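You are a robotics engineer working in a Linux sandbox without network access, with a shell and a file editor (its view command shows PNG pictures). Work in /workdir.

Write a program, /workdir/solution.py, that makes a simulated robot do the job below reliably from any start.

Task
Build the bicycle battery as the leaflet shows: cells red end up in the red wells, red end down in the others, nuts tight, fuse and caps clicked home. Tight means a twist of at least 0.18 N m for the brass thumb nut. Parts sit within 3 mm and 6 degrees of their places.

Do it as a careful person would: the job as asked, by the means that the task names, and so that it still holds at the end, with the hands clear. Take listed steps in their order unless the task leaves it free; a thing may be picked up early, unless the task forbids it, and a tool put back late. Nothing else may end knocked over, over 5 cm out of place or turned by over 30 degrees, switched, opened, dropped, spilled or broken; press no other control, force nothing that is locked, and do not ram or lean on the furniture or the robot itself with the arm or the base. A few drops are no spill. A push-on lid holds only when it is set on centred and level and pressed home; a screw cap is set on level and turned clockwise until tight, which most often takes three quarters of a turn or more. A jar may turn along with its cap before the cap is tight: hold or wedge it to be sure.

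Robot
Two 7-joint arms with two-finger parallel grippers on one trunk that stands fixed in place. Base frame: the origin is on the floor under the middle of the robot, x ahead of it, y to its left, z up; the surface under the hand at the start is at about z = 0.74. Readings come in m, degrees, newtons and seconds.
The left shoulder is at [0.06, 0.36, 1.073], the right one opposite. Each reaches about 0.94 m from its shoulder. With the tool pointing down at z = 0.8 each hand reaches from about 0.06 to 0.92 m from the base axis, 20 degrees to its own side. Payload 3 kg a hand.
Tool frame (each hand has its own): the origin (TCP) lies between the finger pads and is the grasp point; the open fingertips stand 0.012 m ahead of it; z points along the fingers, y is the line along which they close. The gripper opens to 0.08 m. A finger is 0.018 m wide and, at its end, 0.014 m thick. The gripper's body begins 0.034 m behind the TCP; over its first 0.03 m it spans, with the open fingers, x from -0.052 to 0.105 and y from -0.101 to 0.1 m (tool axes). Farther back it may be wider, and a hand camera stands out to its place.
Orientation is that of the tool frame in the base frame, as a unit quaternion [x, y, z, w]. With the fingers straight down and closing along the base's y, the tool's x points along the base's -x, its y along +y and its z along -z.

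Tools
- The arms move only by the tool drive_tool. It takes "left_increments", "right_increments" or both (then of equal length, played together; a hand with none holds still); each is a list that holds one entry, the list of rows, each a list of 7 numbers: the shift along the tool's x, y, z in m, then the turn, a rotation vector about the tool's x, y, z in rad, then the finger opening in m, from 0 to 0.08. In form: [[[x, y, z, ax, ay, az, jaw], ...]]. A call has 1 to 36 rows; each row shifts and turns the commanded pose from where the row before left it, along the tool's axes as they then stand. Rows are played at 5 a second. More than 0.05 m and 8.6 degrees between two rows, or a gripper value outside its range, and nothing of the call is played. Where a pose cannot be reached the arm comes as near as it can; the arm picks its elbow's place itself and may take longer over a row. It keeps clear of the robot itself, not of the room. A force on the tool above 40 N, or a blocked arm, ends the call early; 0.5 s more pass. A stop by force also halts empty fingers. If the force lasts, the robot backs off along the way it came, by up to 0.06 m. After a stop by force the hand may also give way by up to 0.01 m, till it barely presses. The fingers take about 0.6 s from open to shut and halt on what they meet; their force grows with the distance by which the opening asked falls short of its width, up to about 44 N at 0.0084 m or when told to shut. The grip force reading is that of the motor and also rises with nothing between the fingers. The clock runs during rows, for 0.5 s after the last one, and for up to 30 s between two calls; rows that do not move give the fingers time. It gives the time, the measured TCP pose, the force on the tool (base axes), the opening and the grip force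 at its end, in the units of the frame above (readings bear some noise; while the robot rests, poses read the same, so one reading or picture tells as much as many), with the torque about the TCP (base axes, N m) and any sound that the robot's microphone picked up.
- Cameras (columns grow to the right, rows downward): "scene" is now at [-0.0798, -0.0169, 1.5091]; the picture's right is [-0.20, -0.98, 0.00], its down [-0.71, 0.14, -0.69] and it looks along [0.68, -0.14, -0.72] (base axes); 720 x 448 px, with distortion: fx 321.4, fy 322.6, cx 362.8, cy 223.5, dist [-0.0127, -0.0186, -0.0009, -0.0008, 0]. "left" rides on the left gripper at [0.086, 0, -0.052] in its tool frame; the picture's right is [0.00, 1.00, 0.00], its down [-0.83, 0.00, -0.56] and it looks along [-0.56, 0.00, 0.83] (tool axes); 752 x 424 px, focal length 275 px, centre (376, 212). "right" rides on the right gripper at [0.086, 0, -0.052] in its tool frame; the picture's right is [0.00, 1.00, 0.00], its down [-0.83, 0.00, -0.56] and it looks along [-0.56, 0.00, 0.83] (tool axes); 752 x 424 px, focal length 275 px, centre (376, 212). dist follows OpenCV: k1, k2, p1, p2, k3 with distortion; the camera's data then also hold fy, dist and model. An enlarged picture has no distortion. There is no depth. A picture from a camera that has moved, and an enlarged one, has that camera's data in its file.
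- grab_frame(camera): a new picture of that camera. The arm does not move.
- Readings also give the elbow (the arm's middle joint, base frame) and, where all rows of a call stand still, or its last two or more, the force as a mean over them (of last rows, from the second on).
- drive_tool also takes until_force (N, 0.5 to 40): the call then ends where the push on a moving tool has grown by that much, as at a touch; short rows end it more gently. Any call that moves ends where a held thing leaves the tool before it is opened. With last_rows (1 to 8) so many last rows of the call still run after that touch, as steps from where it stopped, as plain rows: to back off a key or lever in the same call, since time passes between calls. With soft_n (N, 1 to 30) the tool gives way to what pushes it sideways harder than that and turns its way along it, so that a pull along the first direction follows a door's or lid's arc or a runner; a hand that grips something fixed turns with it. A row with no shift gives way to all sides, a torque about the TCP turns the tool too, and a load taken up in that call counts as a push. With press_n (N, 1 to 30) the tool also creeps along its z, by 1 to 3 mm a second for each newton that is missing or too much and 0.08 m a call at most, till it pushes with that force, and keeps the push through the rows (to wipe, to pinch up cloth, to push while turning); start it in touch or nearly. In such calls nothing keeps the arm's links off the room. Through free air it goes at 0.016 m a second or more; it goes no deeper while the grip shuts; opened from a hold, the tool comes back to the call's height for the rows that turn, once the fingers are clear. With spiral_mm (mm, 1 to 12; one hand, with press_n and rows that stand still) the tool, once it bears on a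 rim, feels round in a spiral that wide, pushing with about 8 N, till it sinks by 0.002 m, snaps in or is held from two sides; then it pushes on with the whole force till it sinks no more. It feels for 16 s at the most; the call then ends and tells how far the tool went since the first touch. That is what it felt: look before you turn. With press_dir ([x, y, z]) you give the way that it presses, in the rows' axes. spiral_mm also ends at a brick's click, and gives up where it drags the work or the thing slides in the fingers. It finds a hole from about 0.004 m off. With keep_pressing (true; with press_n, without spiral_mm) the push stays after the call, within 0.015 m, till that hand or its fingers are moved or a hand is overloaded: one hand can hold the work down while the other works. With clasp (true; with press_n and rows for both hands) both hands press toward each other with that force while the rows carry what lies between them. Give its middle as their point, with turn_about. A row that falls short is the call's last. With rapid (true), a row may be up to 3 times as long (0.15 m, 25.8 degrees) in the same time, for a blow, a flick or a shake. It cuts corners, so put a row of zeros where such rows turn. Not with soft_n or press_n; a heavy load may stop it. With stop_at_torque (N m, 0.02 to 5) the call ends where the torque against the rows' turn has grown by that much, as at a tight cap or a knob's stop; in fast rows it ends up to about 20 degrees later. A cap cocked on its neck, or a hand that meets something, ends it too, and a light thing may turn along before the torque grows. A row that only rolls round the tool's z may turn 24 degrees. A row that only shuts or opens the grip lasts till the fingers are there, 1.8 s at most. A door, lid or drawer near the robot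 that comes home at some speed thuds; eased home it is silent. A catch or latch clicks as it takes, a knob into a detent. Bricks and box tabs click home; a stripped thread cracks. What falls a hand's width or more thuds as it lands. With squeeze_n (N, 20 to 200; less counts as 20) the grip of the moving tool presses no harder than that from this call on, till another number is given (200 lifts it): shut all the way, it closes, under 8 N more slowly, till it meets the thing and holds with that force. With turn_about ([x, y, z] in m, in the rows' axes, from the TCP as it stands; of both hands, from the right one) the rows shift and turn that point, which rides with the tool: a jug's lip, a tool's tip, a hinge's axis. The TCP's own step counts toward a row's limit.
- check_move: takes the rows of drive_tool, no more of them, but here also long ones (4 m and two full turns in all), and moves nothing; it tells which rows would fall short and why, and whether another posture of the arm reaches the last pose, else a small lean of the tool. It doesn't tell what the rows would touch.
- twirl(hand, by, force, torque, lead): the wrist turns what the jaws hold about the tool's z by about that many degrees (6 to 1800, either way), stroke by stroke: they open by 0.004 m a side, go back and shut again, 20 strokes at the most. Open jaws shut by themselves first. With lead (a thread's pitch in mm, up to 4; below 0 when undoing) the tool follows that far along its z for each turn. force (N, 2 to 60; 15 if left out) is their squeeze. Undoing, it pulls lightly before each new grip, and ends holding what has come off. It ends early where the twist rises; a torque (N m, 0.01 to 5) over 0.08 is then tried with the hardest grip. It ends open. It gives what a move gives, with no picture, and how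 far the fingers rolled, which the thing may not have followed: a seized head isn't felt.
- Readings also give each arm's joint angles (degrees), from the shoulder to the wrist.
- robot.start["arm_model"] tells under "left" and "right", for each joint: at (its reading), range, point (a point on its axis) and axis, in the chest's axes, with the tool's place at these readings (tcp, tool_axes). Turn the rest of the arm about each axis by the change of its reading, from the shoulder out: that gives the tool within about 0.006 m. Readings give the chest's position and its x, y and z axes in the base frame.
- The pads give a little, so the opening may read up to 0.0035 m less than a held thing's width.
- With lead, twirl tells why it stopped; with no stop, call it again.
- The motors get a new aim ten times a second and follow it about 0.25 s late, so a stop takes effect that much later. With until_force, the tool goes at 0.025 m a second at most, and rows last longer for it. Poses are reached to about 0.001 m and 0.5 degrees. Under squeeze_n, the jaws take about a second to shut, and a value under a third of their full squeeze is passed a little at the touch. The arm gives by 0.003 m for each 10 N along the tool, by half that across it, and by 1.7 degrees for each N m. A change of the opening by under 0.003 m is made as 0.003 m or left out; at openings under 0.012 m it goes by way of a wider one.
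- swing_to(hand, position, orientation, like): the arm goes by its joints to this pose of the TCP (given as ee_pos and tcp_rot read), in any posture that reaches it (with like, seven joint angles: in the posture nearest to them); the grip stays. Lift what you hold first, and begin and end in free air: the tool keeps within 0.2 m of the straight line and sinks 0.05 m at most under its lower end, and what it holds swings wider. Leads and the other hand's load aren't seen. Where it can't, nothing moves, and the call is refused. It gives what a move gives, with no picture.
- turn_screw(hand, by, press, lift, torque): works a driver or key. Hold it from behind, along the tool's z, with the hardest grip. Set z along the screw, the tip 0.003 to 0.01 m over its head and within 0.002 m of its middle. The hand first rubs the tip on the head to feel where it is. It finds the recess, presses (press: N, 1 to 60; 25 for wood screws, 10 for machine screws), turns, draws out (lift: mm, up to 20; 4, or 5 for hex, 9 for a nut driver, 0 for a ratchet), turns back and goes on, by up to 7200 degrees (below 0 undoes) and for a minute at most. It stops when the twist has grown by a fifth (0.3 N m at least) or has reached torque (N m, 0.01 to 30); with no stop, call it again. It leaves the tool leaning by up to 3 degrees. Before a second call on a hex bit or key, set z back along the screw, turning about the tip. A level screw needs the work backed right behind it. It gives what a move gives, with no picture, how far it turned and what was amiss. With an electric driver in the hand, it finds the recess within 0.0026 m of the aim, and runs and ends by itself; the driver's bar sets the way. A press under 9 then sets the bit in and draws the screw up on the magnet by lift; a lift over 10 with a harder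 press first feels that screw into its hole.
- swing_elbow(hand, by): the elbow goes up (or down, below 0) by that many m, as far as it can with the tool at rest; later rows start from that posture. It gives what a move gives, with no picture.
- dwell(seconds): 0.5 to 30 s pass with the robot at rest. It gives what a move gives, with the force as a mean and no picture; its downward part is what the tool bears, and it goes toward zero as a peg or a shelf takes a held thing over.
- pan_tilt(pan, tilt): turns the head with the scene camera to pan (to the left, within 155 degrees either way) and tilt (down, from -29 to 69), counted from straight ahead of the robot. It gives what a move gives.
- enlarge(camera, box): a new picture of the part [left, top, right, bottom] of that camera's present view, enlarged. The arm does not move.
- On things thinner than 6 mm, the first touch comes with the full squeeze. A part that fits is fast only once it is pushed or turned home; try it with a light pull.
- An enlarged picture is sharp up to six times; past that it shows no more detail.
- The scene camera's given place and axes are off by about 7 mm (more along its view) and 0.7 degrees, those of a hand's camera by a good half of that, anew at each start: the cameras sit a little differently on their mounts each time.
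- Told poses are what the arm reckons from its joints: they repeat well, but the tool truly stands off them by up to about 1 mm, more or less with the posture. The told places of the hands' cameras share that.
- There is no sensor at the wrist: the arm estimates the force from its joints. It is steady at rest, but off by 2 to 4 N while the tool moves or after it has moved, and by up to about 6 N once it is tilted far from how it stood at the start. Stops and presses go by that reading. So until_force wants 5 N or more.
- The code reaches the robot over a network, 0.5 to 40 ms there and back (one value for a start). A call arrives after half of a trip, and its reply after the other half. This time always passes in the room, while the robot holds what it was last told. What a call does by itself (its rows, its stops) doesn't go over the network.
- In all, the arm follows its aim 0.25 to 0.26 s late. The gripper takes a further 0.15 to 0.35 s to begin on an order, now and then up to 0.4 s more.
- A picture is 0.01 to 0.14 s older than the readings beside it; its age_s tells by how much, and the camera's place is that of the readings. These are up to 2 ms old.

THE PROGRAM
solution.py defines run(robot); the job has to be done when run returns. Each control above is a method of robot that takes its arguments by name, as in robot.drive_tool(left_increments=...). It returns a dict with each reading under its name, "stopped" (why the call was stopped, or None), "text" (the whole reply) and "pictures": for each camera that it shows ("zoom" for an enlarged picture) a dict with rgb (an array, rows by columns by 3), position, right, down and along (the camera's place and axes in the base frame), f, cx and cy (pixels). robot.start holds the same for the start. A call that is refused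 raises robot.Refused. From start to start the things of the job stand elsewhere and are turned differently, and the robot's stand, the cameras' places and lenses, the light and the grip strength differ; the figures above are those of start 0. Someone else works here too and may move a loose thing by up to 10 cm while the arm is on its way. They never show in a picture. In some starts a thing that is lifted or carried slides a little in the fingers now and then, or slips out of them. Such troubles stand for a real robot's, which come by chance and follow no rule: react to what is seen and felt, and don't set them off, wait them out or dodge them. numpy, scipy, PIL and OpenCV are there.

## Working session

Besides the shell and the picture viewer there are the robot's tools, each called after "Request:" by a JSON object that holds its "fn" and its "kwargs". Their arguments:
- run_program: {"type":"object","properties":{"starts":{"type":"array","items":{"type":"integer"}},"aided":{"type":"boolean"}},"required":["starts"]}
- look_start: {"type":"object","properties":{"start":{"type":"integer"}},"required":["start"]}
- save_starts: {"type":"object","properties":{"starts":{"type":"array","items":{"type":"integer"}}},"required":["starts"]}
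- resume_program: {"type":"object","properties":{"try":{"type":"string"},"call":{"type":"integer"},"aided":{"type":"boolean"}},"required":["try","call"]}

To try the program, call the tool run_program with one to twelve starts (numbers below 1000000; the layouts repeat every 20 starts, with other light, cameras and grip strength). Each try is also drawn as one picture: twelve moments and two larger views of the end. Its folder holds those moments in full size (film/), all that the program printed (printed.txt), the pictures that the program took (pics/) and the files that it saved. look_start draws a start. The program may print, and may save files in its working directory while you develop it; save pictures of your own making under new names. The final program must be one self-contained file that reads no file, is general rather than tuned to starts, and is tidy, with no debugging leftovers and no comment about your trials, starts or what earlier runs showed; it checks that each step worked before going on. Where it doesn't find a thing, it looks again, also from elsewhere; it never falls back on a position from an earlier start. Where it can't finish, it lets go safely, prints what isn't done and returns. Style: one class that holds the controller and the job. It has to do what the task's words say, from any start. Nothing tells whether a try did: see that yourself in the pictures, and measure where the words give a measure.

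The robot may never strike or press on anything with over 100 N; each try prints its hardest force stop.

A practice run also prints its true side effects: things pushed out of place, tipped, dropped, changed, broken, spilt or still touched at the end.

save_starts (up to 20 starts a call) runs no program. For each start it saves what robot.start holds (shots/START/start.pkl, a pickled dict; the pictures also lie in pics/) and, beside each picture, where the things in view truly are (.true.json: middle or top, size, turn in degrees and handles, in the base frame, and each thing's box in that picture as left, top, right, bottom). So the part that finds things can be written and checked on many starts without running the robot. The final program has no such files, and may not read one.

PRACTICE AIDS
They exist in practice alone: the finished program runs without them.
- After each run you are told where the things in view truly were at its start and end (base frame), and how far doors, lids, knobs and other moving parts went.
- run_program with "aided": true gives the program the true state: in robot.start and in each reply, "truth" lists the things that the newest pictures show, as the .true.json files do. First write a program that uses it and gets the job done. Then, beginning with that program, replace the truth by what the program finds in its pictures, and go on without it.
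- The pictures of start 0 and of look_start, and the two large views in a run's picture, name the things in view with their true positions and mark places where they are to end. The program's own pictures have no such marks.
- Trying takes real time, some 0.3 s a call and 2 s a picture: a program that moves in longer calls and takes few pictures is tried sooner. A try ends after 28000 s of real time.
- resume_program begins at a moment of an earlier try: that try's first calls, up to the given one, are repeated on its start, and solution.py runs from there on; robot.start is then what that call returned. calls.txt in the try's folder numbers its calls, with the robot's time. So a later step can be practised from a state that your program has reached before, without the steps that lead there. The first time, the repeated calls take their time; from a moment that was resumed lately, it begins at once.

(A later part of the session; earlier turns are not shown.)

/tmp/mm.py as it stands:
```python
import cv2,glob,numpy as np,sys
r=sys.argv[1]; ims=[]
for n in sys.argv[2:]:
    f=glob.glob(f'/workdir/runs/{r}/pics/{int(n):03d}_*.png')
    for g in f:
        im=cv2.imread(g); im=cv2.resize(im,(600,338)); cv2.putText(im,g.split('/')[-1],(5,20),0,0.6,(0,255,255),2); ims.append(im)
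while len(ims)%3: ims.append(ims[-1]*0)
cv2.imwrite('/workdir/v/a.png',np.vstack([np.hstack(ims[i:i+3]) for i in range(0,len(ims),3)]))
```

View /workdir/v/a.png

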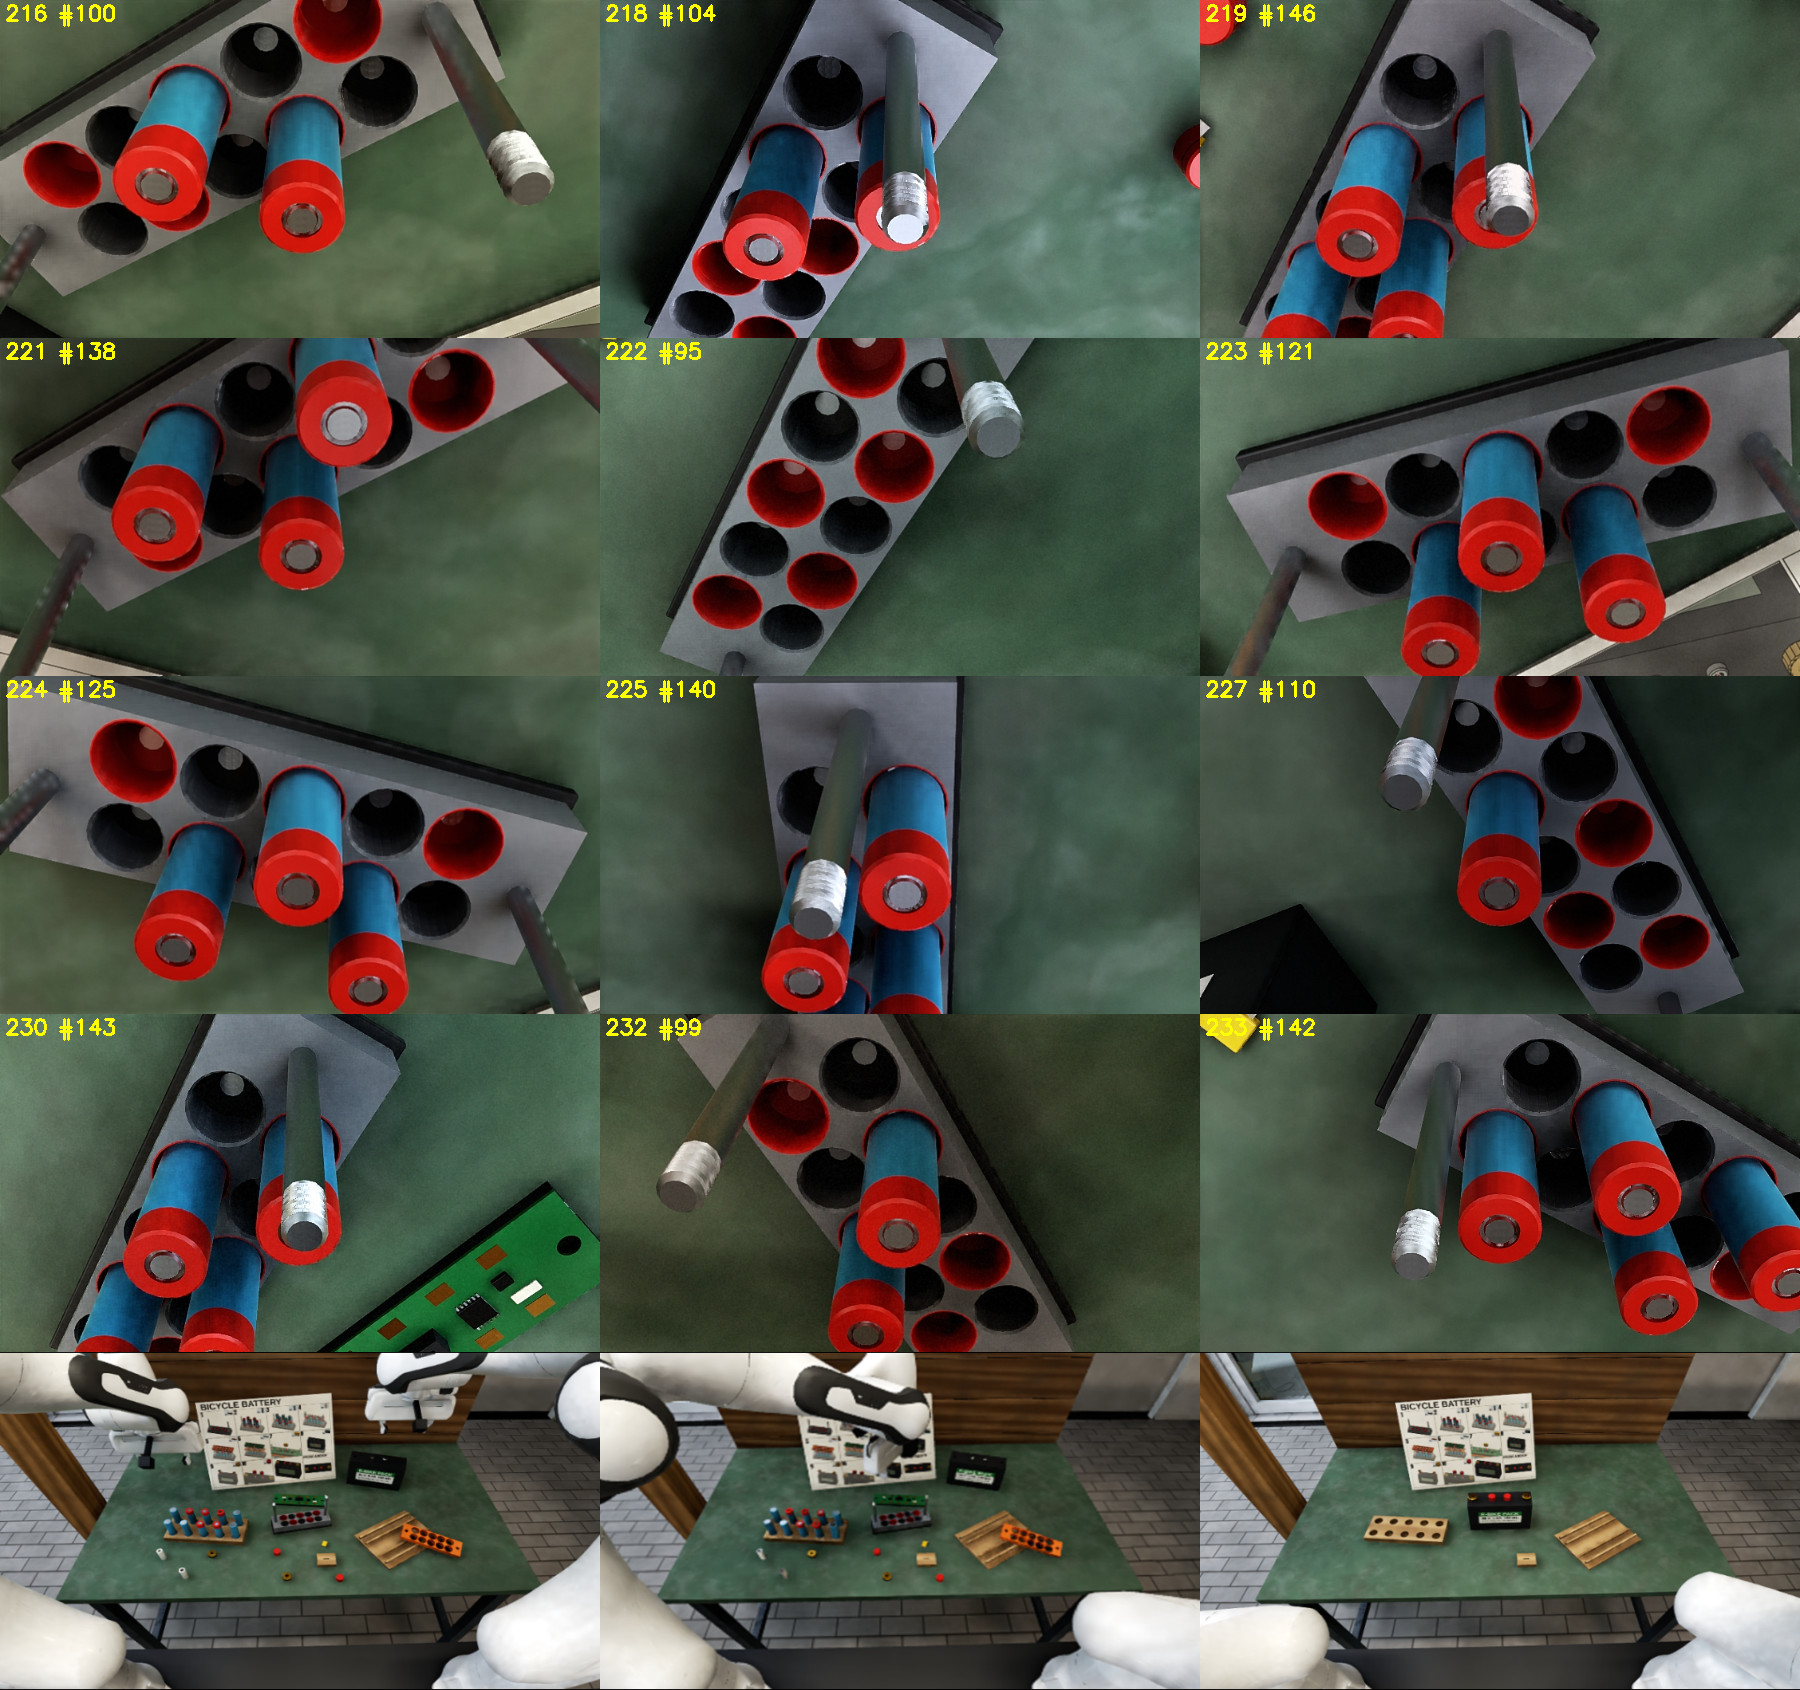

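```bash
cd /workdir && python3 /tmp/mm.py 071_start222 $(ls runs/071_start222/pics | grep zoom.png | awk -F_ '$1>150 && $1<200 {print $1+0}' | head -9); cmp solution.py runs/071_start222/solution.py && echo "solution.py is the tested file"
```

```text
solution.py is the tested file
```

View /workdir/v/a.png

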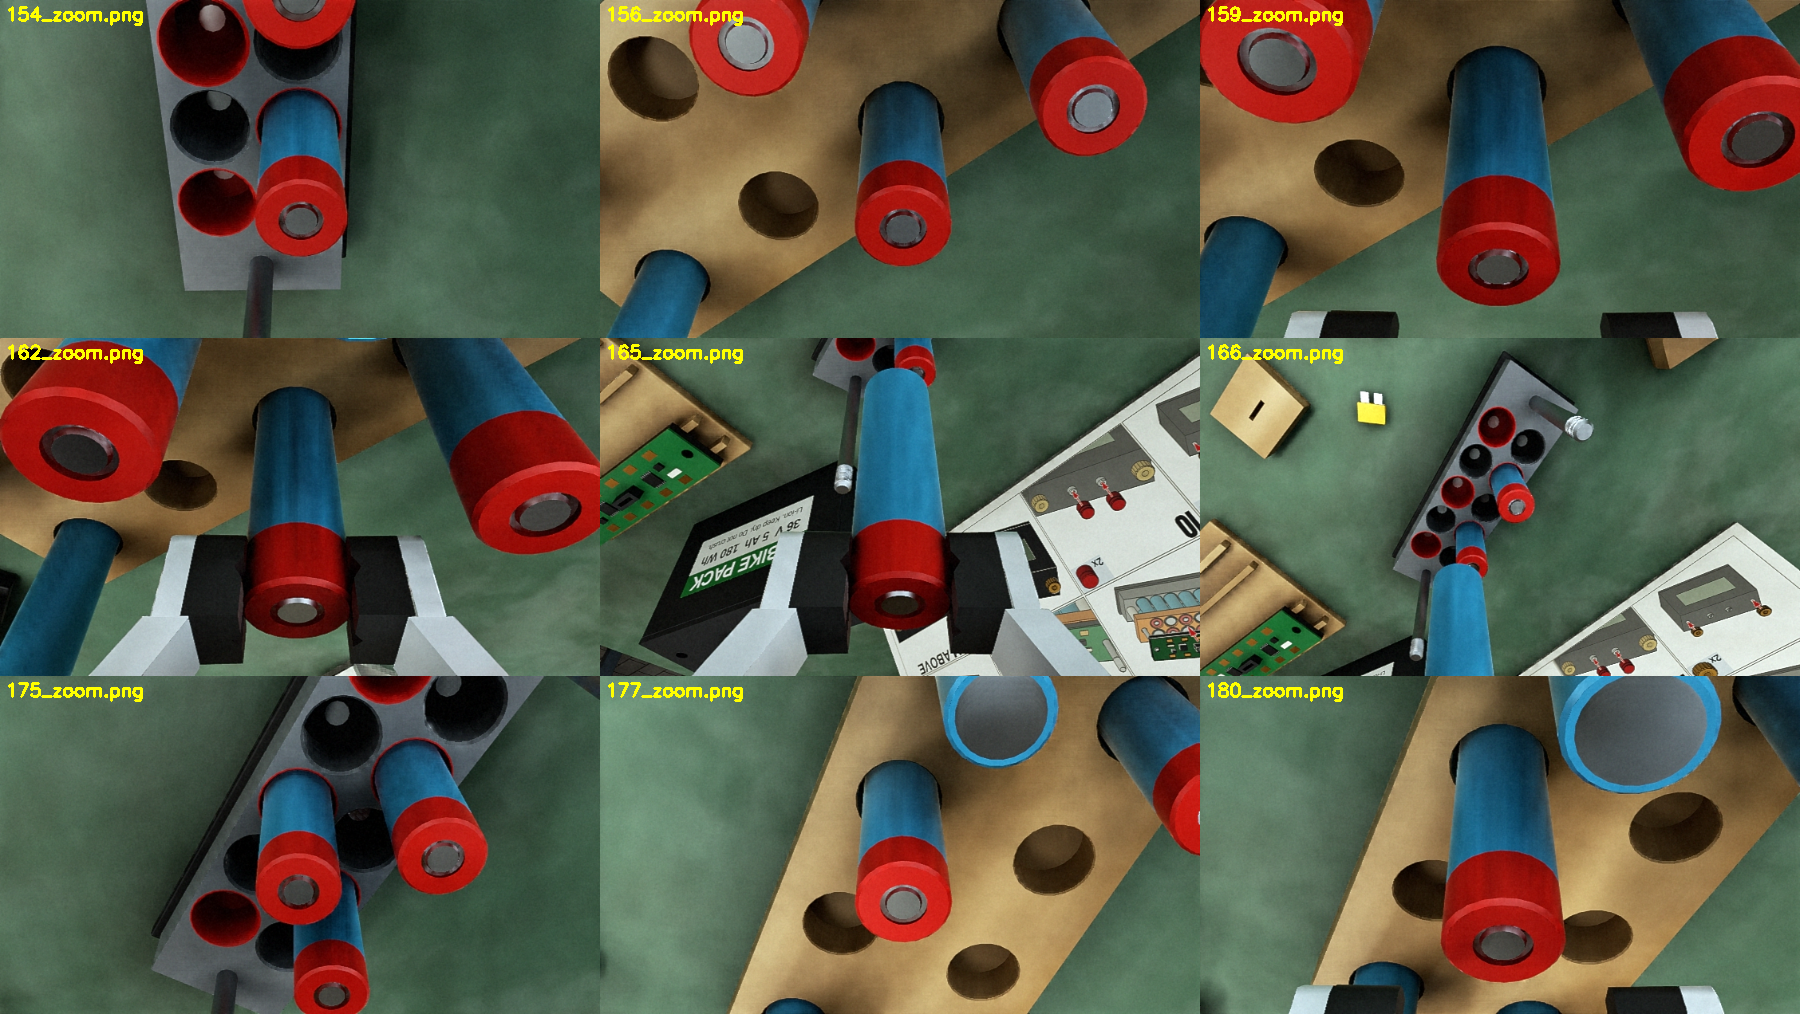

